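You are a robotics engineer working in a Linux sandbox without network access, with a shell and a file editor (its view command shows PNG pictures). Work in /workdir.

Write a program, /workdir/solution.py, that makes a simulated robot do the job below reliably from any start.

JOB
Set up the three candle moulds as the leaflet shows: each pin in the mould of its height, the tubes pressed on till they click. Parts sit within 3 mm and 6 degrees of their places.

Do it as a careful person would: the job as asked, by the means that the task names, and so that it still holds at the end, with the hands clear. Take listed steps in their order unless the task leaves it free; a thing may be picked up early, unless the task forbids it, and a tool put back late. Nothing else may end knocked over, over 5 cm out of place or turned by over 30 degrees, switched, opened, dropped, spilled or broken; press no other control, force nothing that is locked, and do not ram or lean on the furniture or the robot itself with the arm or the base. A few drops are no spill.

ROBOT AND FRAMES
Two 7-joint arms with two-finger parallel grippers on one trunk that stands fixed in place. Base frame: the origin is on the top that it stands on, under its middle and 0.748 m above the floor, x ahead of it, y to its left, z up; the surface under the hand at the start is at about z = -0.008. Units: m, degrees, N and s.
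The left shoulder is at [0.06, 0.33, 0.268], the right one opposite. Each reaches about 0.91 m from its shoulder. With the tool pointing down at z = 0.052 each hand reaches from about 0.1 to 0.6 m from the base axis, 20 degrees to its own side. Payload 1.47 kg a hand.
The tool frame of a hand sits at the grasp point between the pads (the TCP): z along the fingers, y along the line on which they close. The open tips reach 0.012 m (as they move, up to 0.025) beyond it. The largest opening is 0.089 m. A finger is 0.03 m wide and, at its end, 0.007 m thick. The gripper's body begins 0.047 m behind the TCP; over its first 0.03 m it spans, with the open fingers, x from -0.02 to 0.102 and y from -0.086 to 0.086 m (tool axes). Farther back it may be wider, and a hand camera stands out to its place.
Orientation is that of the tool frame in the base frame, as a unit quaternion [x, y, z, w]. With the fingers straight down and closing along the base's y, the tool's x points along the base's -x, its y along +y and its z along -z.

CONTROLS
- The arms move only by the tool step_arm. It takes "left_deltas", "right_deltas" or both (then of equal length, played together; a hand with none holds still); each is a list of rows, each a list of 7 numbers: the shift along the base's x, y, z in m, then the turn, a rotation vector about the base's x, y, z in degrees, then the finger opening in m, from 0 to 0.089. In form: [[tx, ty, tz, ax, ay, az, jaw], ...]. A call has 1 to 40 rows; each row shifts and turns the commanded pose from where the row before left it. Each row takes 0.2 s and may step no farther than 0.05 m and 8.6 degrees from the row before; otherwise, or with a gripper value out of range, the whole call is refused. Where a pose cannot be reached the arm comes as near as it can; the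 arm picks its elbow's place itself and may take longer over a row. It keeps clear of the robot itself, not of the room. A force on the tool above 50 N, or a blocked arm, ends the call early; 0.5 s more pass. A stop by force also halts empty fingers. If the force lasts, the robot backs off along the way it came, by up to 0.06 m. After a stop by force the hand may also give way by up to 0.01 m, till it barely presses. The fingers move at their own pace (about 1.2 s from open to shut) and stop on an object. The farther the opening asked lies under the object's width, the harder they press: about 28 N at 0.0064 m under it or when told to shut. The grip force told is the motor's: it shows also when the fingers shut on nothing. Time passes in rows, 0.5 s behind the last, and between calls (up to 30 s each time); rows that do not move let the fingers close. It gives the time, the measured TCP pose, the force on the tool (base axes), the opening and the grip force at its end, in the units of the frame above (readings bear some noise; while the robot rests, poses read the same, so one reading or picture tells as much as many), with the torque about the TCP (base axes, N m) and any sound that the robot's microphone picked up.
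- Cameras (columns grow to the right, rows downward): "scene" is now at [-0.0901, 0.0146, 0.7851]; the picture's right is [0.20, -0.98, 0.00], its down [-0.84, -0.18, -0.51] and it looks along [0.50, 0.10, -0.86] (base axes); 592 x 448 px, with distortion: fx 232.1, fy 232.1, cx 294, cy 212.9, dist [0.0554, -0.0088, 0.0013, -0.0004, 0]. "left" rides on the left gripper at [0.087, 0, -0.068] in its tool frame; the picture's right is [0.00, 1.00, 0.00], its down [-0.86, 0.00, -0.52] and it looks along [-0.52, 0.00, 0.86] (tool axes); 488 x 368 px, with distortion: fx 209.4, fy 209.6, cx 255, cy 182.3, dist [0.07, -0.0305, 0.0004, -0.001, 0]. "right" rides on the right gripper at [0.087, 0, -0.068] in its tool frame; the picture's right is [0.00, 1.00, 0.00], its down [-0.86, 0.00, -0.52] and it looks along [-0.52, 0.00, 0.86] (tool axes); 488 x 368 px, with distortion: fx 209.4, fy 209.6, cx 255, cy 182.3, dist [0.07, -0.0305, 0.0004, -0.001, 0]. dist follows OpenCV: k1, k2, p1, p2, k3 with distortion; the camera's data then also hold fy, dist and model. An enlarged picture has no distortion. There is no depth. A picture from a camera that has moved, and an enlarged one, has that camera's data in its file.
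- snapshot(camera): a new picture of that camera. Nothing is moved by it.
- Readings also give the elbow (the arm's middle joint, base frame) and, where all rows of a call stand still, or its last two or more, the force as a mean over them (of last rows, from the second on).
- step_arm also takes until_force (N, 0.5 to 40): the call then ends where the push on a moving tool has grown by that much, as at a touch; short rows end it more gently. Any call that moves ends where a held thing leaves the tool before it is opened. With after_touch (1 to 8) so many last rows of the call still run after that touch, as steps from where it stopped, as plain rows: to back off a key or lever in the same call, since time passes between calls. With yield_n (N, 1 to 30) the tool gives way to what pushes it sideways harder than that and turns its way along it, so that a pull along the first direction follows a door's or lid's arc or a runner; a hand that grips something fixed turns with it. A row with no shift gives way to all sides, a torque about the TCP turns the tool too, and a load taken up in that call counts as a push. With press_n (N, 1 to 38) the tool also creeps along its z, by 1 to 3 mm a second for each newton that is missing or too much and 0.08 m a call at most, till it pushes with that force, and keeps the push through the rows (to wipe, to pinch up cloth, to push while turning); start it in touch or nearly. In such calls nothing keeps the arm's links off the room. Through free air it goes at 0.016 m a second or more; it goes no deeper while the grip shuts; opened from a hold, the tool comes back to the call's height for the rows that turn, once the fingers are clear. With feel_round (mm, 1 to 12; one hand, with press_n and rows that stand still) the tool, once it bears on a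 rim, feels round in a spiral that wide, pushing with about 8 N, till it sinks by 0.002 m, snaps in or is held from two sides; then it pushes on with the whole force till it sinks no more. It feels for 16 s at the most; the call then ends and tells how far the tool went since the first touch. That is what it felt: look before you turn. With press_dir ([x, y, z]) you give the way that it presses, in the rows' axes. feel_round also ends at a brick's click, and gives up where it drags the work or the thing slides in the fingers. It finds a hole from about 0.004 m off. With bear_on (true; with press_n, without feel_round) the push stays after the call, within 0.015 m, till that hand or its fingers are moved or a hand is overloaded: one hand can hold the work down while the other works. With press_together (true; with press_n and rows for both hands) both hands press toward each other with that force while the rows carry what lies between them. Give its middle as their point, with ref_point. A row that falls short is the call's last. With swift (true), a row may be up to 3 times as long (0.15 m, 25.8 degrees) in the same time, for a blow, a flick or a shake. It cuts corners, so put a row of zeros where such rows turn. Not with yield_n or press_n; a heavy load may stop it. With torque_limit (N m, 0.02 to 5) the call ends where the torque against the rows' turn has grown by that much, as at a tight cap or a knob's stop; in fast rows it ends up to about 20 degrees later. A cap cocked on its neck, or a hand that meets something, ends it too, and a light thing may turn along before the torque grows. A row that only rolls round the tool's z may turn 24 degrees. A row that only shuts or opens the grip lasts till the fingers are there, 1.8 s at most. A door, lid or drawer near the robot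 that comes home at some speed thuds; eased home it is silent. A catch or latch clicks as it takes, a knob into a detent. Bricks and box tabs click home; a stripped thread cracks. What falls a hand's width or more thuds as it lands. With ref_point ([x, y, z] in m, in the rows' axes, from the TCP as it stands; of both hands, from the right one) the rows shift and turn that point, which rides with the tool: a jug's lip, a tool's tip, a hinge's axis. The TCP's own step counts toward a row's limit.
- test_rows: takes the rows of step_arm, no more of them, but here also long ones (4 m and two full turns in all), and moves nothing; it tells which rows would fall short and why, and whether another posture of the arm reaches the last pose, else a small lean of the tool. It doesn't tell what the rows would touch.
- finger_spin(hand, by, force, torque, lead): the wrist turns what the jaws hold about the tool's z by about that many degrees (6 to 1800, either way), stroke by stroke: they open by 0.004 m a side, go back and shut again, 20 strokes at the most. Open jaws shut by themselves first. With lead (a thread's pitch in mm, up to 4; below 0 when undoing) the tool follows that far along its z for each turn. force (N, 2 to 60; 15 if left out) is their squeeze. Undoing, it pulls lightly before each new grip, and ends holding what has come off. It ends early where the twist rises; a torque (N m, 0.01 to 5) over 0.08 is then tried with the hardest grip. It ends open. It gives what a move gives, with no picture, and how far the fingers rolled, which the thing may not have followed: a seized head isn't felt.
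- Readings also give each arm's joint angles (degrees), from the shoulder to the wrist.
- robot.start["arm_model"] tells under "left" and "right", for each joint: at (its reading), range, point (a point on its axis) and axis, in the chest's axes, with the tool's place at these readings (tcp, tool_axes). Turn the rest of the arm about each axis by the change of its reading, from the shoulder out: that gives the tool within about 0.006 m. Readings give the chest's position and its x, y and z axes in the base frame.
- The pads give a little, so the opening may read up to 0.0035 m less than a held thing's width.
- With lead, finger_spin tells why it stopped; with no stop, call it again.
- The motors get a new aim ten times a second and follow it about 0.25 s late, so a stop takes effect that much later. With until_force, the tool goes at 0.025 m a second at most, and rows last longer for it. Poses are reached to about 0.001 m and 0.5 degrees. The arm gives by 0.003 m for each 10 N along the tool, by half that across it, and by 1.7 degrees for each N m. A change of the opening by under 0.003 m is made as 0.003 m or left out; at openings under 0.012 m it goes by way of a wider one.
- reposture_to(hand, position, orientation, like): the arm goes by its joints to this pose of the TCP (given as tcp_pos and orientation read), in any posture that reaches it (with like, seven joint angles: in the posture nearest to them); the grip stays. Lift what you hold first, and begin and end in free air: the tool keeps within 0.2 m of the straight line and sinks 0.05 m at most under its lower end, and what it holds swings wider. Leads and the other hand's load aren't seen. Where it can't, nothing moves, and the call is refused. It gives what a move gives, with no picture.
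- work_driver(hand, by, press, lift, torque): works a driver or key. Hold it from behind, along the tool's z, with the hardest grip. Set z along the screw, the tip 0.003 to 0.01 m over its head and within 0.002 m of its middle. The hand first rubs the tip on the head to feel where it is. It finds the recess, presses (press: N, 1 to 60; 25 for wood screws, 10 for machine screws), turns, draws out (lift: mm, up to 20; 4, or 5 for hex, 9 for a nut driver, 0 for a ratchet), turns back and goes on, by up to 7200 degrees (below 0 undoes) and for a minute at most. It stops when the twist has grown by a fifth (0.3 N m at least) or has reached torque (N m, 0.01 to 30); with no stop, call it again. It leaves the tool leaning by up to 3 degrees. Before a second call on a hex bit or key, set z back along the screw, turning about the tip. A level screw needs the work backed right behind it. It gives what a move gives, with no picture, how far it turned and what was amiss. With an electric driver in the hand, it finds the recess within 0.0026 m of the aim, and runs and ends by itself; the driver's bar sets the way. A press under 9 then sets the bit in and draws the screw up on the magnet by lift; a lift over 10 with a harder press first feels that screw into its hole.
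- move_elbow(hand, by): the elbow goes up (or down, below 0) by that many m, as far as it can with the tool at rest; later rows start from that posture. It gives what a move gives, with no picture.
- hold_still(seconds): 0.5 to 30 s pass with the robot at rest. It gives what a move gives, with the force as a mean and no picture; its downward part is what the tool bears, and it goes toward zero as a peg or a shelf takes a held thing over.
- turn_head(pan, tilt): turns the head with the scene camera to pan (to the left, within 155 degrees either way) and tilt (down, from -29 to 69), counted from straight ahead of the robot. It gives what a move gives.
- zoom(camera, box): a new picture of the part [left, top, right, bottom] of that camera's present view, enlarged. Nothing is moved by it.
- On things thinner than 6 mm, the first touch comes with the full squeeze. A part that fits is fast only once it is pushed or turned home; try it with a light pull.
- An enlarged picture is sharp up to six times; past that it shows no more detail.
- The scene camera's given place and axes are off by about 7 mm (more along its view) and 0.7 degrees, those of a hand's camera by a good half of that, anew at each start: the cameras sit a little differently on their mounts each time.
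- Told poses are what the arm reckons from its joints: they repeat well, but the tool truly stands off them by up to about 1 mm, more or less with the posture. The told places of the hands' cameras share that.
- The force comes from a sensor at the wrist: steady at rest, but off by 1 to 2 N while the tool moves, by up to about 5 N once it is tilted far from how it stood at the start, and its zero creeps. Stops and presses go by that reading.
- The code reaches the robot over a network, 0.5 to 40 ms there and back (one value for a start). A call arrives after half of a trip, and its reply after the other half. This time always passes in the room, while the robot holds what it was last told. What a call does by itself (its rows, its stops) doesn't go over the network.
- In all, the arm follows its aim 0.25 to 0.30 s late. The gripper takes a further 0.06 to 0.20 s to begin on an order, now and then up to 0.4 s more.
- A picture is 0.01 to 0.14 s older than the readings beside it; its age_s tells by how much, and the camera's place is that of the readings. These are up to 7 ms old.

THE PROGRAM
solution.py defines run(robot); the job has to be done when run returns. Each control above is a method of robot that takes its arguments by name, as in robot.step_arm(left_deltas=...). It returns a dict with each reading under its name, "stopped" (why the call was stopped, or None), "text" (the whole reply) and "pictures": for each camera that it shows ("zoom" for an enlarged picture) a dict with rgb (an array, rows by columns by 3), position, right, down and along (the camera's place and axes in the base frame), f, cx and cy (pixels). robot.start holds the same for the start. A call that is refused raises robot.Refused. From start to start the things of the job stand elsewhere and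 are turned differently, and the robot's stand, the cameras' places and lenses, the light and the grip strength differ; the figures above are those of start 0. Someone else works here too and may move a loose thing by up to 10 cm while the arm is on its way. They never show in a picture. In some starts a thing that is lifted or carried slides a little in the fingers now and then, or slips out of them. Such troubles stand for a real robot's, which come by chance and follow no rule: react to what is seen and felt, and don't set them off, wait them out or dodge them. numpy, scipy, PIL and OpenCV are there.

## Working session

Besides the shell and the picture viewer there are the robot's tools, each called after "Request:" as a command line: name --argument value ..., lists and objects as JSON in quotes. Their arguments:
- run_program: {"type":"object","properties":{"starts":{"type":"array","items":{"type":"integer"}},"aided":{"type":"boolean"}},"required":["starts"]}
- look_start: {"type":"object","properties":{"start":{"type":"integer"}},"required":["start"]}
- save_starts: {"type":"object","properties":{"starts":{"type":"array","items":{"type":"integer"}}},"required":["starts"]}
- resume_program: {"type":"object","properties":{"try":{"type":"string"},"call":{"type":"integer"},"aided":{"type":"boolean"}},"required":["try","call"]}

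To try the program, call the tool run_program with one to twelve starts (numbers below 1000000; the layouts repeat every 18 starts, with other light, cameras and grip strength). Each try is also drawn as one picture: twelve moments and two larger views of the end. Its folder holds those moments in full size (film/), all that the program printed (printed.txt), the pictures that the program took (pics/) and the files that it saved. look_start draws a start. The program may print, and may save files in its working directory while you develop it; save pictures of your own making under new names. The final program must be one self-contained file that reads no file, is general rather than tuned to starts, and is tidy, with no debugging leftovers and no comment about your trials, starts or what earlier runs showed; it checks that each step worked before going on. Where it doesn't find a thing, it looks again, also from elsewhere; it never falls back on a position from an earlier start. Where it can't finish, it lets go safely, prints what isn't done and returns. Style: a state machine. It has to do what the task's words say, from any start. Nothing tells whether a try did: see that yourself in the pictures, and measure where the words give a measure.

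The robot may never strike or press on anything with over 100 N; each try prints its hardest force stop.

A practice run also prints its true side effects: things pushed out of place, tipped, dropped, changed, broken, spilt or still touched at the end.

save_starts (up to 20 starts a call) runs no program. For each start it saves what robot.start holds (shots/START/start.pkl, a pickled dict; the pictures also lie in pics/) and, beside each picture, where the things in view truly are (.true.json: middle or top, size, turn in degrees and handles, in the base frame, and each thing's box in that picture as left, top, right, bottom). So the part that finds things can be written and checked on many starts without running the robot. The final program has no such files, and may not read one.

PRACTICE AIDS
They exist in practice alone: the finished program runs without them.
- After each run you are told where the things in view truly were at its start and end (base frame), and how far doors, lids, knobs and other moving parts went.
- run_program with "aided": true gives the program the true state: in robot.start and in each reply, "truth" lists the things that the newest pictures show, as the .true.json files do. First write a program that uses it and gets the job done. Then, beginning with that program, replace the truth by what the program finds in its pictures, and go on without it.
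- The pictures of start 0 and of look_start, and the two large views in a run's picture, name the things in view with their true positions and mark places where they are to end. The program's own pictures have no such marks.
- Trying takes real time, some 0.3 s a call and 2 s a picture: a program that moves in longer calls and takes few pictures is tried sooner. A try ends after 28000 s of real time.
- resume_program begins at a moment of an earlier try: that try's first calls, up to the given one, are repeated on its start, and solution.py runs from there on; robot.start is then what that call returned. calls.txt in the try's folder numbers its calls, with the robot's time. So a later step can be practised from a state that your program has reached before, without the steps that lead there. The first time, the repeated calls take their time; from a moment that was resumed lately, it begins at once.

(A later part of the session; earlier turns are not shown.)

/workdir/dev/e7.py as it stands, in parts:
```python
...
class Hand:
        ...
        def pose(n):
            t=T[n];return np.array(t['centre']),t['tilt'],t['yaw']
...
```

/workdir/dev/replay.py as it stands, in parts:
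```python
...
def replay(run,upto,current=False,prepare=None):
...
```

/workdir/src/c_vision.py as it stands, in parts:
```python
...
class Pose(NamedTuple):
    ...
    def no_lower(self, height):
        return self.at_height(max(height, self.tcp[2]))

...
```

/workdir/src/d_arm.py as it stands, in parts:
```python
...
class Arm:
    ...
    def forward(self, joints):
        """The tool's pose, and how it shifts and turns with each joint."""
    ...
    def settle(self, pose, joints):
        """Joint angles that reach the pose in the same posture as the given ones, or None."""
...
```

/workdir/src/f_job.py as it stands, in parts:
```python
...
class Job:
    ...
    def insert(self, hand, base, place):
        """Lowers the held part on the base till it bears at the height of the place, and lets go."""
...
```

```bash
cd /workdir && dev/L 038_start114 140 170 220; echo ......; dev/L 038_start114 275 345 200
```

```text
 #140 275.0 l repo [380.1 41. 75.6] yaw -60 [45 7 -3 136 0 36 -18] F [0.0 0.0 -0.1] w 53.3/0 
 study large plug [378.2 40.7 14.4] tilt 1.3 sc 0.79 err [0.2 -0.3 1.4] ttilt 0
== PICK ('pin' 0) t 275.0 cpu 55
 grasp cost 0.78 spare 20
 #142 280.5 l repo [278.7 17.4 257.3] yaw 25 [52 -22 3 135 2 62 78] F [-0.3 0.0 -0.3] w 53.3/0 
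 #143 282.6 l repo [370.7 -113.8 469.9] yaw 31 [52 -22 3 135 4 0 77] F [-0.2 0.2 -0.1] w 53.3/0 
 #144 286.5 l repo [353.2 -54.5 333. ] yaw 31 [52 -22 4 135 160 0 -79] F [-0.3 0.3 -0.1] w 53.3/0 
 #145 288.5 l repo [248.3 176.1 252.1] yaw 34 [56 -22 0 135 165 -62 -85] F [-0.2 0.2 -0.2] w 53.3/0 
 #146 292.5 l repo [261.8 326.2 176.9] yaw -140 [63 -31 -44 146 156 -59 76] F [-0.2 -0.1 0.0] w 53.3/0 
 #147 293.4 l step [261.8 326.3 176.8] yaw -140 F [0.0 0.0 0.1] w 59.9/0 
 sight small stand [255.2 326.6 3.3] tilt 0.0 sc 0.62 moved [2. 0.1 -0. ]
 sight small stand [267. 468.6 4. ] tilt 0.0 sc 0.50 moved [1.6 0.4 -0. ]
 sight small stand [260.7 397.4 4.2] tilt 0.0 sc 0.52 moved [0.8 0.2 -0. ]
 grasp cost 0.78 spare 20
 #149 296.0 l repo [262. 326.7 111.8] yaw -60 [62 -20 -50 152 158 -44 151] F [0.2 -0.2 0.1] w 59.9/0 
 sight small stand [254. 326.9 3.3] tilt 0.0 sc 0.68 moved [-1.3 0.4 -0. ]
 sight small stand [260.5 397.7 4.2] tilt 0.0 sc 0.59 moved [-0.3 0.3 -0. ]
 sight small stand [254.6 326.1 5.3] tilt 0.0 sc 0.69 moved [0.6 -0.8 2. ]
 pin small pin [254.5 326. 30.7] tilt 0.3 sc 0.73 err [0.5 -0. 0.7] ttilt 0
 grasp cost 0.76 spare 20
 #151 298.6 l step [261.9 326.7 111.9] yaw -60 F [0.1 -0.1 0.0] w 24.1/0 
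 #152 302.9 l step? [254.8 325.9 68.3] yaw -60 F [-0.2 0.3 0.2] w 24.1/0 
 #153 304.3 l step [254.8 326. 68.4] yaw -60 F [-0.3 0.2 0.1] w 4.1/26 
 #154 305.6 l step [254.9 326.5 99.2] yaw -60 F [-0.1 0.1 -0.1] w 4.1/25 
== MOUNT ('pin' 0) t 305.6 cpu 58
 #155 311.2 l repo [247.5 176. 252.2] yaw 34 [56 -22 -1 135 164 -62 -84] F [-0.2 -0.1 0.0] w 4.1/26 
 #156 313.2 l repo [353.9 -54.4 332.9] yaw 31 [51 -22 4 135 160 0 -78] F [-0.4 0.4 -0.4] w 4.1/25 
 #157 317.1 l repo [370.2 -113.6 470.3] yaw 31 [53 -22 2 135 4 0 77] F [-0.4 0.2 -0.4] w 4.1/26 
 #158 319.4 l repo [278.6 17.3 258.1] yaw 25 [52 -22 3 135 1 62 79] F [-0.3 -0.2 -0.1] w 4.1/26 
 #159 321.9 l repo [193.3 58.9 126.1] yaw -60 [64 -24 0 159 0 46 4] F [0.0 0.0 0.5] w 0.0/22 ft hand): the held thing left the tool; the commanded pose is now the meas 
 #160 323.9 l hold [193.4 58.8 126.1] yaw -60 F [-0.1 0.1 0.2] w 0.0/22 
PRINT Setback in MOUNT: the small pin slipped out of the left hand.
== LET_GO ('pin' 0) t 323.9 cpu 59
 #161 325.2 l step [199.9 60.8 200.1] yaw -60 F [-0.3 -0.1 0.1] w 0.0/21 
== FIND ('pin' 0) t 325.2 cpu 59
 #162 327.5 l repo [352. 121.9 321.8] yaw 49 [32 -22 -4 123 10 81 76] F [-0.5 0.2 0.1] w 0.0/22 
 plate small plate [285. 48.6 3.1] tilt 0.0 sc 0.70 err [-1. -1.4 2.1] ttilt 0 yaw -5.7 scale 1.016 table -7.1 [(1.0178571428571426 [-0.008 0.009] -5.0)]
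 #164 333.1 l repo [347.6 561.3 330.9] yaw -59 [-130 12 101 100 -11 106 -86] F [-0.1 0.0 -0.1] w 0.0/22 
 #165 337.8 r repo [199.6 60.6 152.4] yaw 39 [63 -4 7 135 1 50 30] F [0.1 0.0 -0.1] w 88.8/0 
 #167 340.6 r repo [199.3 60.6 152.2] yaw 139 [65 -5 5 135 1 49 -70] F [0.2 -0.1 -0.3] w 88.8/0 
 pin small pin [192.8 58.1 43.7] tilt 2.8 sc 0.20 err [0.8 -2.9 17.7] ttilt 90
 study None
 #169 345.4 r repo [278.7 11.7 321.7] yaw -29 [49 -13 1 116 12 80 77] F [0.0 0.2 -0.2] w 88.8/0 
......
 load large pin [378.1 39.9 103.2] tilt 0.3 sc 0.67 err [-1.9 -0.1 0.2] ttilt 2 in tool [0.2 0. 102.2] [0.4 -0. ]
 sight large plug [378.5 41.4 14.1] tilt 0.9 sc 0.64 err [0.5 0.4 1.1] ttilt 0 moved [1.2 2.2 0.2]
 #276 649.2 l step? [378.1 41.5 135.2] yaw -15 F [0.1 0.2 -0.1] w 4.1/25 
 load large pin [378.6 40.9 81.7] tilt 0.5 sc 0.67 err [-1.4 -0.1 0.7] ttilt 3 in tool [0.2 0. 102.2] [0.4 -0. ]
 sight large plug [379. 40.8 14.3] tilt 0.7 sc 0.59 err [1. -0.2 1.3] ttilt 0 moved [0.5 -0.6 0.2]
 #278 652.9 l step? [378. 40.2 112.7] yaw -15 F [-0.1 0.3 0.3] w 4.1/26 TOUCH 
 release 0.3 high
 #279 654.0 l step [378. 40.2 112.6] yaw -15 F [0.2 0.1 -0.1] w 20.0/0 
 #280 655.3 l step [377.3 40.6 157.6] yaw -15 F [0.4 0.3 -0.4] w 20.0/0 
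== VERIFY ('pin' 2) t 655.3 cpu 223
 #281 656.6 l step [377.3 40.7 157.5] yaw -15 F [0.0 0.5 -0.3] w 50.0/0 
 #282 658.9 l step [378.8 39.7 157.6] yaw -15 F [0.2 0.1 -0.1] w 50.0/0 
 #284 661.7 l repo [379. 39.7 158. ] yaw -115 [38 -2 4 132 0 51 -73] F [0.3 0.2 -0.1] w 50.0/0 
 pin medium pin [380.5 40.1 51.6] tilt 2.5 sc 0.13 err [93.5 -7.9 0.6] ttilt 2
 pin large pin [380.8 39.9 59.2] tilt 2.6 sc 0.66 err [0.8 -0.1 0.2] ttilt 3
 study large pin [380.8 39.9 59.2] tilt 2.6 sc 0.66 err [0.8 -0.1 0.2] ttilt 3
== PICK ('pin' 0) t 661.7 cpu 225
 grasp cost 5.52 spare 18
 #286 667.2 l repo [347.8 561.1 331.1] yaw -59 [-130 12 101 100 -11 106 -86] F [0.0 0.5 -0.5] w 50.0/0 
 #287 670.8 r repo [379.4 -239.1 142.4] yaw -28 [15 -20 1 152 0 48 43] F [0.0 0.2 0.0] w 88.8/0 
 #288 672.2 r step [379.5 -239. 142.4] yaw -28 F [0.0 0.1 0.0] w 59.9/0 
 sight small pin NOT SEEN moved 
PRINT Setback in PICK: the small pin is not where it was.
== LET_GO ('pin' 0) t 672.2 cpu 226
 #290 673.7 r step [379.6 -239. 199.5] yaw -28 F [0.1 0.2 -0.3] w 59.9/0 
== FIND ('pin' 0) t 673.7 cpu 226
 #291 675.0 r step [379.6 -239. 199.4] yaw -28 F [0.2 0.2 -0.4] w 88.8/0 
 #292 676.5 r repo [410.1 -297.2 322.5] yaw -79 [2 -23 -4 124 10 82 76] F [0.0 0.3 -0.5] w 88.8/0 
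 #294 678.8 r repo [482.7 -165.7 321.1] yaw 22 [18 6 4 93 -1 93 0] F [-0.1 0.4 -0.2] w 88.8/0 
 #296 681.2 r repo [340.7 -117.1 321.7] yaw 121 [39 -23 5 124 -10 81 -76] F [0.0 0.3 0.2] w 88.8/0 
 sight medium cap [301.7 -216.8 3.2] tilt 1.0 sc 0.62 err [-0.3 0.2 -0.8] ttilt 0 spinerr -0.3 moved [-0.1 -0.1 -0.5]
 sight large cap [302.2 -128.9 3. ] tilt 1.9 sc 0.59 err [0.2 0.1 -1. ] ttilt 0 spinerr -0.1 moved [-0.2 -0.2 -0.4]
 sight small cap [301.2 -304.7 2.9] tilt 3.5 sc 0.53 err [0.2 0.3 -1.1] ttilt 0 spinerr -0.0 moved [-0.1 -0.3 -0.7]
 sight large tube [414.6 -212.2 18.9] tilt 90.2 sc 0.60 err [0.6 -0.2 -1.1] ttilt 90 moved [-0.2 -0.3 -0.6]
 sight medium tube [391.5 -129.1 28.5] tilt 0.4 sc 0.51 err [0.5 -0.1 -1.5] ttilt 0 moved [-0.1 -0.2 -0.3]
 sight small tube [355.9 -306.4 12.9] tilt 90.5 sc 0.51 err [-0.1 -0.4 -1.1] ttilt 90 moved [-0. -0.1 -0.2]
 cand small pin [437.8 -215.2 5.5] tilt 91.0 sc 0.47 err [245.8 -276.2 -20.5] ttilt 90 new
 cand small pin [534. -216.2 -2.1] tilt 90.8 sc 0.35 err [342. -277.2 -28.1] ttilt 90 new
 cand small pin [433.7 -226.2 9.5] tilt 86.2 sc 0.28 err [241.7 -287.2 -16.5] ttilt 90 new
 cand small pin [532.1 -215.7 7.4] tilt 95.3 sc 0.28 err [340.1 -276.7 -18.6] ttilt 90 new
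 cand small pin [244.5 -241.1 -3.1] tilt 91.8 sc 0.27 err [52.5 -302.1 -29.1] ttilt 90 new
 #298 711.4 r repo [438.4 -215.6 82.9] yaw 161 [20 0 -3 143 0 36 -145] F [0.0 0.3 -0.1] w 88.8/0 
 #300 712.4 r step [437.2 -215.5 107.8] yaw 161 F [0.0 0.5 -0.4] w 88.8/0 
 #301 715.0 r repo [437.6 -215.3 103.8] yaw 61 [16 -3 1 143 0 40 -44] F [0.0 0.2 -0.1] w 88.8/0 
 #302 715.8 r step [438.2 -215. 81.9] yaw 61 F [0.0 0.3 -0.1] w 88.8/0 
 study None
 #304 721.4 r step [437.2 -215.3 125.5] yaw 61 F [0.1 0.3 -0.4] w 88.8/0 
 #305 722.5 r repo [447. -216.4 120.6] yaw 81 [16 -3 0 140 0 43 -65] F [-0.2 0.1 -0.1] w 88.8/0 
 #306 723.4 r step [447.6 -216.2 74.7] yaw 81 F [-0.2 0.1 -0.4] w 88.8/0 
 #308 724.7 r step [447. -216.6 149.2] yaw 81 F [-0.2 0.1 -0.5] w 88.8/0 
 #309 727.4 r repo [447.6 -216.3 145.6] yaw -19 [10 -6 6 138 1 48 34] F [0.0 0.5 0.0] w 88.8/0 
 #310 728.5 r step [447.2 -216.4 74.9] yaw -19 F [0.0 0.1 -0.1] w 88.8/0 
 study small pin [533.4 -217.8 -4.2] tilt 91.4 sc 0.46
== PICK ('pin' 0) t 728.5 cpu 263
 grasp cost 205.85 spare 9
 #312 733.9 r step [446.4 -216.1 175.6] yaw -18 F [-0.1 0.3 -0.1] w 88.8/0 
 #313 735.4 r repo [483.2 -243.2 170.8] yaw -60 [11 -3 0 130 0 53 72] F [0.0 0.2 -0.1] w 88.8/0 
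 #314 736.3 r step [482.2 -243.2 125.7] yaw -59 F [0.0 0.0 0.0] w 88.8/0 
 #315 737.6 r step [482.3 -243.2 126.4] yaw -59 F [-0.2 0.0 -0.1] w 59.9/0 
 sight small pin NOT SEEN moved 
PRINT Setback in PICK: the small pin is not where it was.
== LET_GO ('pin' 0) t 737.6 cpu 264
 #317 739.4 r step [482.3 -243.3 199.5] yaw -59 F [0.0 0.2 -0.2] w 59.9/0 
== FIND ('pin' 0) t 739.4 cpu 264
 #318 740.7 r step [482.3 -243.3 199.4] yaw -59 F [0.0 0.2 -0.3] w 88.8/0 
 #319 742.2 r repo [538.3 -315.7 322.4] yaw -87 [3 0 -7 101 12 80 80] F [-0.3 0.2 -0.4] w 88.8/0 
 #321 744.7 r repo [628.7 -194.9 321.8] yaw 14 [13 42 1 39 -1 111 0] F [-0.1 0.4 -0.1] w 88.8/0 
 #323 747.1 r repo [494.1 -127.4 321.3] yaw 114 [27 1 4 101 -12 80 -80] F [0.2 0.1 -0.1] w 88.8/0 
 sight large tube [414.4 -211.7 19.6] tilt 90.3 sc 0.56 err [0.4 0.3 -0.4] ttilt 90 moved [-0.1 0.5 0.7]
 sight medium tube [392.1 -129. 30. ] tilt 0.9 sc 0.50 err [1.1 0. 0. ] ttilt 0 moved [0.6 0.1 1.5]
 sight small tube [356.4 -305.5 14.3] tilt 91.2 sc 0.51 err [0.4 0.5 0.3] ttilt 90 moved [0.5 0.9 1.4]
 cand small pin [403.3 -355.8 -1.5] tilt 91.6 sc 0.37 err [211.3 -416.8 -27.5] ttilt 90 new
 cand small pin [402.9 -352.3 4.6] tilt 90.7 sc 0.37 err [210.9 -413.3 -21.4] ttilt 90 new
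 cand small pin [474.2 -84.6 5.2] tilt 83.6 sc 0.29 err [282.2 -145.6 -20.8] ttilt 90 new
 cand small pin [474.1 -85.3 6.3] tilt 84.6 sc 0.29 err [282.1 -146.3 -19.7] ttilt 90 new
 cand small pin [433. -228.9 7.1] tilt 89.2 sc 0.28 err [241. -289.9 -18.9] ttilt 90 new
 #325 780.4 r repo [403.4 -355.6 96.6] yaw -146 [-2 -11 -2 153 -1 38 142] F [0.0 0.0 -0.1] w 88.8/0 
 #326 781.1 r step [402.8 -356.4 76.5] yaw -146 F [-0.1 0.0 0.1] w 88.8/0 
 #328 784.0 r repo [403. -355.9 76.1] yaw -46 [-1 -7 -3 154 -1 34 42] F [0.0 0.1 -0.2] w 88.8/0 
 study small pin [404.9 -353.3 -0.8] tilt 91.9 sc 0.30
 #330 789.9 r step [402.1 -355.8 150.7] yaw -46 F [0.1 0.2 -0.4] w 88.8/0 
 #331 794.6 r repo [473.5 -84.6 146.7] yaw -166 [30 8 1 122 0 51 -162] F [-0.2 0.0 -0.1] w 88.8/0 
 #332 795.7 r step [474.6 -84.6 85.2] yaw -166 F [0.2 -0.2 -0.1] w 88.8/0 
 #334 797.7 l step [347.8 561.2 331.1] yaw -59 F [0.2 0.3 -0.5] w 88.8/0 
PRINT Setback in FIND: the small pin is not to be seen.
== LET_GO ('pin' 0) t 797.7 cpu 306
 #335 807.4 r step [475.4 -85.1 200.3] yaw -166 F [-0.1 0.2 -0.2] w 88.8/0 
== FIND ('pin' 0) t 807.4 cpu 306
PRINT Setback in FIND: the small pin is not to be seen.
== LET_GO ('pin' 0) t 807.4 cpu 311
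 #336 813.5 r step [475.3 -85.1 199.9] yaw -166 F [0.0 0.2 -0.4] w 88.8/0 
== FIND ('pin' 0) t 813.5 cpu 311
PRINT Setback in FIND: the small pin is not to be seen.
== LET_GO ('pin' 0) t 813.5 cpu 316
 #337 819.3 r step [475.3 -85.1 199.9] yaw -166 F [0.0 0.3 -0.3] w 88.8/0 
== PICK ('tube' 1) t 819.3 cpu 317
 grasp cost 1.26 spare 16
PRINT Setback in PICK: the right hand does not get to [0.4 -0.1 0.2].
== LET_GO ('tube' 1) t 819.3 cpu 318
 #338 821.7 r step [475.3 -85.1 199.9] yaw -166 F [0.0 0.3 -0.3] w 88.8/0 
== PICK ('tube' 2) t 821.7 cpu 318
 grasp cost 1.85 spare 16
PRINT Setback in PICK: the right hand does not get to [0.4 -0.2 0.1].
== LET_GO ('tube' 2) t 821.7 cpu 319
 #339 823.7 r step [475.3 -85.1 199.9] yaw -166 F [0.0 0.2 -0.3] w 88.8/0 
== PICK ('tube' 1) t 823.7 cpu 320
 grasp cost 1.32 spare 16
PRINT Setback in PICK: the right hand does not get to [0.4 -0.1 0.2].
== LET_GO ('tube' 1) t 823.7 cpu 320
 #340 826.0 r step [475.3 -85.1 199.9] yaw -166 F [0.0 0.2 -0.3] w 88.8/0 
== PICK ('tube' 2) t 826.0 cpu 321
 grasp cost 2.08 spare 16
PRINT Setback in PICK: the left hand does not get to [0.4 -0.2 0.1].
== LET_GO ('tube' 2) t 826.0 cpu 321
 #341 828.1 r step [475.3 -85.1 199.9] yaw -166 F [0.1 0.3 -0.3] w 88.8/0 
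== PICK ('tube' 1) t 828.1 cpu 322
 grasp cost 1.39 spare 16
PRINT Setback in PICK: the right hand does not get to [0.4 -0.1 0.2].
== LET_GO ('tube' 1) t 828.1 cpu 323
 #342 830.7 r step [475.3 -85.1 199.9] yaw -166 F [0.0 0.2 -0.3] w 88.8/0 
== PICK ('tube' 1) t 830.7 cpu 324
 grasp cost 1.44 spare 16
PRINT Setback in PICK: the left hand does not get to [0.4 -0.1 0.2].
== LET_GO ('tube' 1) t 830.7 cpu 324
 #343 833.0 r step [475.3 -85.1 199.9] yaw -166 F [0.0 0.2 -0.4] w 88.8/0 
== PICK ('tube' 2) t 833.0 cpu 325
 grasp cost 2.67 spare 16
PRINT Setback in PICK: the right hand does not get to [0.4 -0.2 0.1].
== LET_GO ('tube' 2) t 833.0 cpu 326
 #344 835.1 r step [475.3 -85.1 199.9] yaw -166 F [-0.1 0.3 -0.4] w 88.8/0 
== PICK ('tube' 1) t 835.1 cpu 326
 grasp cost 1.52 spare 16
PRINT Setback in PICK: the left hand does not get to [0.4 -0.1 0.2].
== LET_GO ('tube' 1) t 835.1 cpu 327
 #345 837.4 r step [475.3 -85.1 199.9] yaw -166 F [0.0 0.2 -0.4] w 88.8/0 
== PICK ('tube' 2) t 837.4 cpu 328
 grasp cost 3.01 spare 16
PRINT Setback in PICK: the left hand does not get to [0.4 -0.2 0.1].
== LET_GO ('tube' 2) t 837.4 cpu 328
```

```bash
cd /workdir && cat src/d_arm.py; dev/L 038_start114 169 200 200
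```

```text
# --------------------------------------------------------------------- arms

class Trouble(Exception):
    """A step has not worked out."""


class OutOfReach(Trouble):
    """The arm cannot take a pose."""


USUAL = np.radians([0, 0, 0, 120, 0, 57, 0])
TURNED_OVER = np.radians([46, -20, -35, 160, 155, -40, 0])  # Reaches close to the arm's own column.
PARKED = np.radians([-135, 8, 103, 100, -8, 105, -90])  # Turns the shoulder's housing away from the work.

# The joint angles, high over the table, by which an arm changes from the first posture to the second.
WRIST_TURN = np.radians([[55, -22, 0, 135, *wrist] for wrist in ((0, 62, 80), (0, 0, 80), (165, 0, -85), (165, -62, -85))])


def is_turned_over(joints):
    return joints[4] > np.radians(80) and joints[5] < np.radians(10)


class Arm:
    """The kinematics of one arm."""

    def __init__(self, start, side):
        model, chest = start["arm_model"][side], np.array(start["chest position"])
        self.home = np.radians(model["at"])
        self.limits = np.radians(np.add(model["range"], np.outer([6, 6, 6, 3, 6, 6, 12], [1, -1]))).T
        self.points = model["point"] + chest
        self.directions = [unit(axis) for axis in model["axis"]]
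        self.tool = Pose(model["tcp"] + chest, np.transpose(model["tool_axes"]))
        self.shoulder = self.points[0]

    def azimuth(self, point):
        return heading(point - self.shoulder)

    def distance(self, point):
        return length(flat(point - self.shoulder))

    def forward(self, joints):
        """The tool's pose, and how it shifts and turns with each joint."""
        rotation, shift, points, directions = np.eye(3), np.zeros(3), [], []
        for direction, point, change in zip(self.directions, self.points, joints - self.home):
            points.append(rotation @ point + shift)
            directions.append(rotation @ direction)
            own = cv2.Rodrigues(direction * change)[0]
            rotation, shift = rotation @ own, shift + rotation @ (point - own @ point)
        pose = Pose(rotation @ self.tool.tcp + shift, rotation @ self.tool.axes)
        return pose, np.c_[np.cross(directions, pose.tcp - points), directions].T

    def settle(self, pose, joints):
        """Joint angles that reach the pose in the same posture as the given ones, or None."""
        wanted, weights = joints, np.repeat([1, 0.3], 3)
        kept = np.array([0, 0, not is_turned_over(joints), 0, 1, 0, 0])
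        for count in range(60):
            reached, rates = self.forward(joints)
            rates = rates * weights[:, None]
            error = np.r_[pose.tcp - reached.tcp, rotation_vector(pose.axes @ reached.axes.T)] * weights
            damping = 1e-3 if count < 15 else 1e-5
            step = np.linalg.solve(rates.T @ rates + damping * np.diag(kept + 1),
                                   rates.T @ error + damping * kept * (wanted - joints))
            joints = np.clip(joints + step / max(np.abs(step).max() / 0.4, 1), *self.limits)
            if count > 15 and np.abs(step).max() < 1e-3:
                break
        return joints if length(error) < MM else None

    def solve(self, pose, posture):
        """Joint angles that reach the pose in one of the postures, or None."""
        sense = self.directions[0][2]
        joints = posture.copy()
        joints[0] += sense * np.radians(self.azimuth(pose.backed(0.25).tcp))
        twist = self.forward(joints)[0].axes.T @ pose.axes
        joints[6] = sense * np.arctan2(twist[1, 0] - twist[0, 1], twist[0, 0] + twist[1, 1])
        return self.settle(pose, joints)

    def posture_for(self, *poses):
        """The posture in which all the poses are reached, or None. The wrist is turned over only where it has to be."""
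        def serves(posture, roll=0):
            return all(self.solve(pose.rolled(roll), posture) is not None for pose in poses)

        if serves(USUAL):
            return USUAL
        close = self.distance(poses[0].tcp) < 0.25 and not serves(USUAL, 180)
        return TURNED_OVER if close and serves(TURNED_OVER) else None

    def reaches(self, *poses):
        return self.posture_for(*poses) is not None


class Hand:
    """One arm's gripper and camera."""

    def __init__(self, robot, side):
        self.robot, self.side = robot, side
        self.outward = 1 if side == "left" else -1
        self.arm = Arm(robot.start, side)
        self.jaw, self.parked = FULL_OPENING, False
        self.held, self.held_width = None, 0.0
        self.clicks, self.failed_poses = 0, []
        self.height_error = 0.0
        self.read(robot.start)
        self.lens = robot.start["pictures"][side]
        self.eye = (self.lens["position"] - self.pose.tcp) @ self.pose.axes
        self.eye_axes = self.pose.axes.T @ np.c_[self.lens["right"], self.lens["down"], self.lens["along"]]
        self.mount_error = np.zeros(6)

    def read(self, reply):
        names = "tcp_pos", "orientation", "joint angles", "wrist_force", "moment"
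        tcp, orientation, joints, force, moment = (np.array(reply[f"{self.side}_{name}"], float) for name in names)
        self.pose = Pose(tcp - UP * self.height_error, Rotation.from_quat(orientation).as_matrix())
        self.joints, self.wrench = np.radians(joints), np.array([force, moment])
        self.width, self.squeeze = reply[f"{self.side}_grip_width"], reply[f"{self.side}_gripper_force"]
        self.stopped = reply["stopped"] or ""
        self.listen(reply)

    def listen(self, reply):
        self.clicks += any(sound in str(reply.get("heard")) for sound in ("snap", "click"))

    @property
    def load(self):
        """The held part, in the base frame."""
        return self.pose.to_world(self.held)

    def boxes(self, jaw=None):
        """Boxes, in tool axes, round the gripper and what it holds."""
        load = [[self.held.hull.min(0), self.held.hull.max(0)]] if self.held else np.zeros((0, 2, 3))
        return np.vstack([finger_boxes(self.width if jaw is None else jaw), BODY_BOXES, load])

    def look(self, point, span):
        """An enlarged picture that takes in about the span round the point."""
        lens = self.lens
        ray = ((point - self.pose.tcp) @ self.pose.axes - self.eye) @ self.eye_axes
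        height, width = lens["rgb"].shape[:2]
        last = np.array([width - 1, height - 1])
        half = np.clip(span / ray[2] * lens["f"] / height, 1 / 6, 0.9) * last / 2
        middle = np.clip(lens["f"] * ray[:2] / ray[2] + [lens["cx"], lens["cy"]], half, last - half)
        reply = self.robot.zoom(camera=self.side, box=np.r_[middle - half, middle + half].round(1).tolist())
        self.listen(reply)
        picture = reply["pictures"]["zoom"]
        picture = dict(picture, position=picture["position"] - UP * self.height_error)
        return View(picture, self.mount_error, self.pose, self.width)

    def viewpoint(self, point, yaw):
        """A pose whose camera looks down on the point from high up on the side given by yaw."""
        axes = pointing_down(yaw, -12)
        return Pose(point + 0.42 * attitude(yaw, 28)[:, 2] - axes @ self.eye, axes)

    def play(self, rows, **options):
        rows = [[*map(float, row), float(self.jaw)] for row in rows]
        try:
            reply = self.robot.step_arm(**{f"{self.side}_deltas": rows}, **options)
        except self.robot.Refused as refusal:
            raise Trouble(f"a move of the {self.side} hand was refused") from refusal
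        self.read(reply)
        if any("out of reach" in name for name in reply):
            self.failed_poses.append(self.pose)
            raise OutOfReach(f"the {self.side} arm fell short")

    def rows_through(self, poses, pace):
        rows = []
        for first, second in zip([self.pose, *poses], poses):
            shift, rotation = second.tcp - first.tcp, turn_between(first.axes, second.axes)
            count = int(max(length(shift) / pace, length(rotation) / 8)) + 1
            rows += [np.r_[shift, rotation] / count] * count
        return rows if len(rows) <= 40 else self.rows_through(poses, 1.3 * pace)

    def move(self, *poses, pace=0.03):
        """Goes through the poses in straight lines."""
        self.play(self.rows_through(poses, pace))
        interrupted = self.stopped
        self.check_hold()
        if "left the tool" in interrupted:
            self.play(self.rows_through(poses[-1:], pace))
            interrupted = self.stopped
        if interrupted:
            raise Trouble(f"the {self.side} hand met something")

    def feel(self, *poses, pace=0.003):
        """Goes through the poses slowly, and tells whether it has stopped at a touch."""
        self.play(self.rows_through(poses, pace), until_force=4.0)
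        touched = "force" in self.stopped
        self.check_hold()
        return touched

    def swing_to(self, pose, joints):
        """Goes to the pose by the joints."""
        try:
            self.read(self.robot.reposture_to(hand=self.side, position=pose.tcp.tolist(), like=np.degrees(joints).tolist(),
                                              orientation=Rotation.from_matrix(pose.axes).as_quat().tolist()))
        except self.robot.Refused as refusal:
            raise OutOfReach(f"a swing of the {self.side} arm was refused") from refusal
        self.check_hold()
        if length(self.pose.tcp - pose.tcp) > 0.01:
            raise Trouble(f"the {self.side} hand stopped on its way")

    def creep(self, unloaded, next_step, twist=False):
        """From a touch, makes small steps by the load that is felt, then takes the load off.

        next_step gets the force and the torque, and gives a shift in mm or None at the end.
        With twist, the held part is turned to and fro after each step.
        """
        start, ordered = self.pose.tcp, np.zeros(3)
        turns = np.outer([6, 6, -6, -6, -6, -6, 6, 6, 0] if twist else [0], [0, 0, 0, 0, 0, 1])
        pivot = dict(ref_point=(self.load.foot - start).tolist()) if twist else {}
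        for _ in range(24):
            shift = next_step(*(self.wrench - unloaded))
            if shift is None:
                break
            self.play([np.r_[shift * MM, 0, 0, 0], *turns], **pivot)
            ordered = self.pose.tcp - start if self.stopped else ordered + shift * MM
        self.play(self.rows_through([self.pose.shifted(self.pose.tcp - start - ordered)], 0.01))
        self.check_hold()

    def push(self, unloaded, limit, height, twist=False):
        """Pushes down, giving way sideways, till the force or the TCP's height is reached or something clicks."""
        clicks = self.clicks

        def next_step(force, _):
            if force[2] > limit or self.clicks > clicks or self.pose.tcp[2] < height:
                return None
            return np.clip(0.3 * flat(force), -2, 2) - UP * np.clip(0.7 * (limit - force[2]) + 1, 1.5, 3)

        self.creep(unloaded, next_step, twist)

    def edge_in(self, unloaded, height):
        """Slides a part that has caught on a rim off it, under a light load, till the TCP is at the height.

        The torque shows where it bears. A plug has to go away from there, a tube or a cap towards it.
        """
        def next_step(force, torque):
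            if self.pose.tcp[2] < height or length(flat(self.pose.tcp - start)) > 4 * MM:
                return None
            torque = torque - np.cross(self.load.foot - self.pose.tcp, force)
            bearing = np.cross(UP, torque) / max(force[2], 3) / self.held.radius
            sideways = (-0.7 if self.held.kind == "plug" else 0.7) * bearing + 0.15 * flat(force)
            return np.clip(sideways, -1, 1) - UP * np.clip((3.5 - force[2]) / 2.5, -1, 1.4)

        start = self.pose.tcp
        self.creep(unloaded, next_step)

    def set_jaw(self, jaw):
        if abs(jaw - self.jaw) > 0.5 * MM:
            self.jaw = min(jaw, FULL_OPENING)
            self.play([np.zeros(6)])

    def take(self, part, width):
        """Closes the fingers on a part that is this wide between them; plugs are soft and get a light grip."""
        self.set_jaw(width - 8 * MM if part.kind == "plug" else 0.0)
        if not max(width - 4.5 * MM, width / 2) < self.width < width + 2.5 * MM:
            return False
        part = self.pose.to_tool(part).facing([-1, 0, -1])
        self.held = part.moved([0, -part.middle[1], 0], swing(part.axis, part.axis * [1, 0, 1]))
        self.held_width = self.width
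        return True

    def release(self):
        self.held = None
        self.set_jaw(self.width + 16 * MM)

    def rest(self):
        """Lets the hand settle, and checks that it still holds its part."""
        self.read(self.robot.hold_still(seconds=0.5))
        self.check_hold()

    def check_hold(self):
        if self.held and (self.squeeze < 3 or "left the tool" in self.stopped):
            self.read(self.robot.hold_still(seconds=1.5))
        if self.held and self.width < self.held_width - 2.5 * MM:
            raise Dropped(self)


class Dropped(Trouble):
    """A part is no longer between the fingers."""

    def __init__(self, hand):
        super().__init__(f"the {hand.held} slipped out of the {hand.side} hand")
        self.part, hand.held = hand.load, None
 #169 345.4 r repo [278.7 11.7 321.7] yaw -29 [49 -13 1 116 12 80 77] F [0.0 0.2 -0.2] w 88.8/0 
 #171 347.7 r repo [225.2 151.7 321.5] yaw 71 [68 17 4 78 -1 97 1] F [0.0 0.0 -0.2] w 88.8/0 
 #173 348.7 r step [225.3 151.3 346.6] yaw 71 F [0.0 -0.1 -0.5] w 88.8/0 
 #174 351.0 r repo [97.4 74. 343.1] yaw 171 [86 -13 5 112 -11 83 -79] F [0.1 0.1 0.1] w 88.8/0 
 #175 351.7 r step [96.6 74.9 321.5] yaw 171 F [0.2 -0.2 -0.1] w 88.8/0 
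 pin large pin [381.9 40. 58.7] tilt 6.4 sc 0.15 err [119.9 -355. 13.7] ttilt 3
 #177 379.7 l step [347.7 561. 330.6] yaw -59 F [0.0 0.1 -0.1] w 88.8/0 
 #178 380.5 r step [96.5 74.2 345.2] yaw 171 F [0.1 -0.1 0.0] w 88.8/0 
 #179 385.5 r repo [347.4 -562.3 342.6] yaw 59 [-129 11 99 98 -10 108 -88] F [-0.2 0.3 -0.2] w 88.8/0 
 #180 386.2 r step [347.4 -560.3 330.2] yaw 59 F [0.0 0.2 -0.2] w 88.8/0 
 #181 390.2 l repo [372. 182. 322.4] yaw 58 [22 -24 -4 125 10 82 75] F [0.2 0.3 0.0] w 88.8/0 
 #183 392.6 l repo [391.8 33.9 321.7] yaw -42 [37 4 5 96 0 93 0] F [0.0 0.2 0.1] w 88.8/0 
 #185 394.9 l repo [242.5 40.7 322.1] yaw -142 [59 -25 5 126 -10 82 -76] F [-0.1 0.1 0.4] w 88.8/0 
 pin small pin [253.8 328.6 30.6] tilt 5.7 sc 0.13 err [61.8 267.6 4.6] ttilt 90
 pin large pin [252.1 327.1 45.9] tilt 3.8 sc 0.17 err [-9.9 -67.9 0.9] ttilt 3
 cand small pin [426.2 299.3 -1.4] tilt 86.5 sc 0.25 err [234.2 238.3 -27.4] ttilt 90 new
 #187 426.0 l repo [426.2 299.7 77.1] yaw -162 [7 -4 -2 149 0 34 -157] F [0.0 0.1 0.1] w 88.8/0 
 #189 427.0 l step [425.5 299.4 102.7] yaw -162 F [0.0 0.2 -0.3] w 88.8/0 
 #190 429.7 l repo [426.1 299.7 98.5] yaw -61 [0 -7 5 148 1 39 -57] F [-0.1 0.1 -0.1] w 88.8/0 
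 #191 430.4 l step [426.6 299.1 76.8] yaw -62 F [-0.2 0.2 -0.1] w 88.8/0 
 study small pin [424. 295.4 -1.4] tilt 87.0 sc 0.26
 #193 435.0 l step [426.4 298.3 102.4] yaw -62 F [-0.3 0.3 -0.4] w 88.8/0 
 #194 438.2 l repo [283. 480.9 322.1] yaw 113 [-38 -39 -4 135 9 87 71] F [-0.1 0.2 -0.3] w 88.8/0 
 #196 440.5 l repo [416.1 409.8 321.9] yaw 13 [-12 -12 -1 112 0 92 0] F [-0.3 0.1 0.0] w 88.8/0 
 #198 442.8 l repo [323. 292.5 322.2] yaw -87 [11 -40 5 136 -8 88 -72] F [0.2 -0.1 -0.1] w 88.8/0 
 sight small stand [266.8 468.4 3.6] tilt 0.0 sc 0.43 moved [-0.2 -0.2 -0.4]
 sight small stand [261. 397.5 4. ] tilt 0.0 sc 0.47 moved [0.5 -0.2 -0.2]
 cand small pin [377.6 264.6 2.9] tilt 90.4 sc 0.30 err [185.6 203.6 -23.1] ttilt 90 new
 #200 471.5 l repo [377.1 264.4 79.3] yaw -47 [12 -12 0 158 0 34 -36] F [-0.2 0.0 0.0] w 88.8/0 
```

```bash
cd /workdir && cat dev/replay.py; grep -n "^ #33[0-6]" -A1 runs/038_start114/log.txt | cut -c1-600; sed -n 330,338p runs/038_start114/calls.txt | cut -c1-500
```

```text
"""replay(run, upto, src=None): re-run the run's own program (or the current src) on its recorded replies; stops before call upto+1. Returns (globals, job, robot)."""
import pickle, glob, cv2, numpy as np, sys
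np.set_printoptions(precision=1, suppress=True, linewidth=200)
class Stop(BaseException): pass
class Refused(Exception): pass
def unpack(r):
    r=dict(r);r['pictures']={c:dict(p,rgb=cv2.imdecode(p['rgb'],-1)) for c,p in r.get('pictures',{}).items()};return r
def folder(run): return sorted(glob.glob(f'/workdir/runs/*{run}'))[-1]
class Bot:
    Refused=Refused
    def __init__(s,run,upto):
        d=pickle.load(open(folder(run)+'/rec.pkl','rb'));s.start=unpack(d['start']);s.calls=d['calls'];s.n=0;s.upto=upto
    def truth(s,n=None):
        T={}
        for r in [s.start]+[c[2] for c in s.calls[:n or s.n]]:
            t=None if isinstance(r,str) else r.get('truth')
            if t: T.update({x['name']:x for x in (t['things'] if isinstance(t,dict) else t)})
        return T
    def __getattr__(s,m):
        def call(**k):
            if s.n>=s.upto: raise Stop
            mm,kk,r=s.calls[s.n]
            if mm!=m: print('DIVERGED at',s.n+1,m,mm);raise Stop
            s.n+=1
            if isinstance(r,str): raise Refused(r)
            return unpack(r)
        return call
def source(run=None):
    return open(folder(run)+'/solution.py').read().split('# =======================')[0] if run else ''.join(open(f).read() for f in sorted(glob.glob('/workdir/src/*.py')))
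def replay(run,upto,current=False,prepare=None):
    G={'__name__':'sol'};exec(source(None if current else run),G)
    if prepare: prepare(G)
    bot=Bot(run,upto);job=G['Job'](bot)
    try: job.run()
    except Stop:
        tb=sys.exc_info()[2];bot.frames={}
        while tb: bot.frames[tb.tb_frame.f_code.co_name]=tb.tb_frame.f_locals;tb=tb.tb_next
    return G,job,bot
330 789.9 s step_arm
331 794.6 s reposture_to
332 795.7 s step_arm
333 795.7 s zoom
334 797.7 s step_arm
335 807.4 s step_arm
336 813.5 s step_arm
337 819.3 s step_arm
338 821.7 s step_arm
```

```bash
cd /workdir && cat > /tmp/r114.py <<'E'
import sys; sys.path.insert(0,'dev')
from replay import *
import pickle
G,job,bot=replay('038_start114',336,current=True)
b=job.bench
print('back',b.back,'table',b.table,'n',bot.n)
for h in job.hands: print(h.side,h.pose.tcp*1000,np.degrees(h.joints),h.parked)
for k,p in b.parts.items(): print(k,p.middle*1000)
h=job.right
arm=h.arm
for name,goal in (('park',G['PARKED']),('station',np.r_[G['WRIST_TURN'][0][:6],h.joints[6]])):
    ends=[(arm.forward(j)[0],j) for j in (h.joints,goal)]
    for height in np.arange(0.2,0.42,0.025):
        first,last=(arm.settle(p.no_lower(height),j) for p,j in ends)
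        print(name,round(height,3),None if first is None else np.degrees(first),None if last is None else np.degrees(last))
print(np.degrees(arm.limits))
E
time python /tmp/r114.py 2>&1 | tail -50
```

```text
Setback in MOUNT: the small pin slipped out of the left hand.
Setback in PICK: the large pin slipped out of the left hand.
Setback in PICK: the small pin is not where it was.
Setback in PICK: the small pin is not where it was.
Setback in FIND: the small pin is not to be seen.
Setback in FIND: the small pin is not to be seen.
Setback in FIND: the small pin is not to be seen.
back 0.4348032609371324 table -0.007085605622387095 n 336
left [347.8 561.2 331.1] [-129.9   12.5  101.    99.9  -11.2  105.7  -86.3] True
right [475.3 -85.1 200.2] [  27.9    3.9    2.7  117.2    0.    58.8 -163.3] False
('cap', 1) [ 301.7 -216.8    3.2]
('cap', 2) [ 302.2 -128.9    3. ]
('cap', 0) [ 301.2 -304.7    2.9]
('tube', 2) [ 414.4 -211.7   19.6]
('tube', 1) [ 392.1 -129.    30. ]
('tube', 0) [ 356.4 -305.5   14.3]
('plug', 0) [192.3  56.9  13.9]
('plug', 1) [286.6  48.6  14.2]
('plug', 2) [379.   40.8  14.3]
('pin', 1) [287.2  48.3  51.3]
('pin', 2) [380.8  39.9  58.9]
park 0.2 None [-135.    8.  103.  100.   -8.  105.  -90.]
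park 0.225 None [-135.    8.  103.  100.   -8.  105.  -90.]
park 0.25 None [-135.    8.  103.  100.   -8.  105.  -90.]
park 0.275 None [-135.    8.  103.  100.   -8.  105.  -90.]
park 0.3 None [-135.    8.  103.  100.   -8.  105.  -90.]
park 0.325 None [-135.    8.  103.  100.   -8.  105.  -90.]
park 0.35 None [-135.     6.2  102.2   96.5   -6.8  108.   -91.5]
park 0.375 None [-138.5    1.4  102.5   91.5   -3.6  111.8  -95.6]
park 0.4 None [-143.8   -3.6  104.    85.9   -0.5  116.   -99.8]
station 0.2 None None
station 0.225 None None
station 0.25 None None
station 0.275 None None
station 0.3 None None
station 0.325 None None
station 0.35 None None
station 0.375 None None
station 0.4 None None
[[-169. -110. -169.    0. -169.  -89. -163.]
 [ 169.  112.  169.  178.  169.  172.  163.]]
real	4m51.779s
user	4m51.706s
sys	0m0.279s
```

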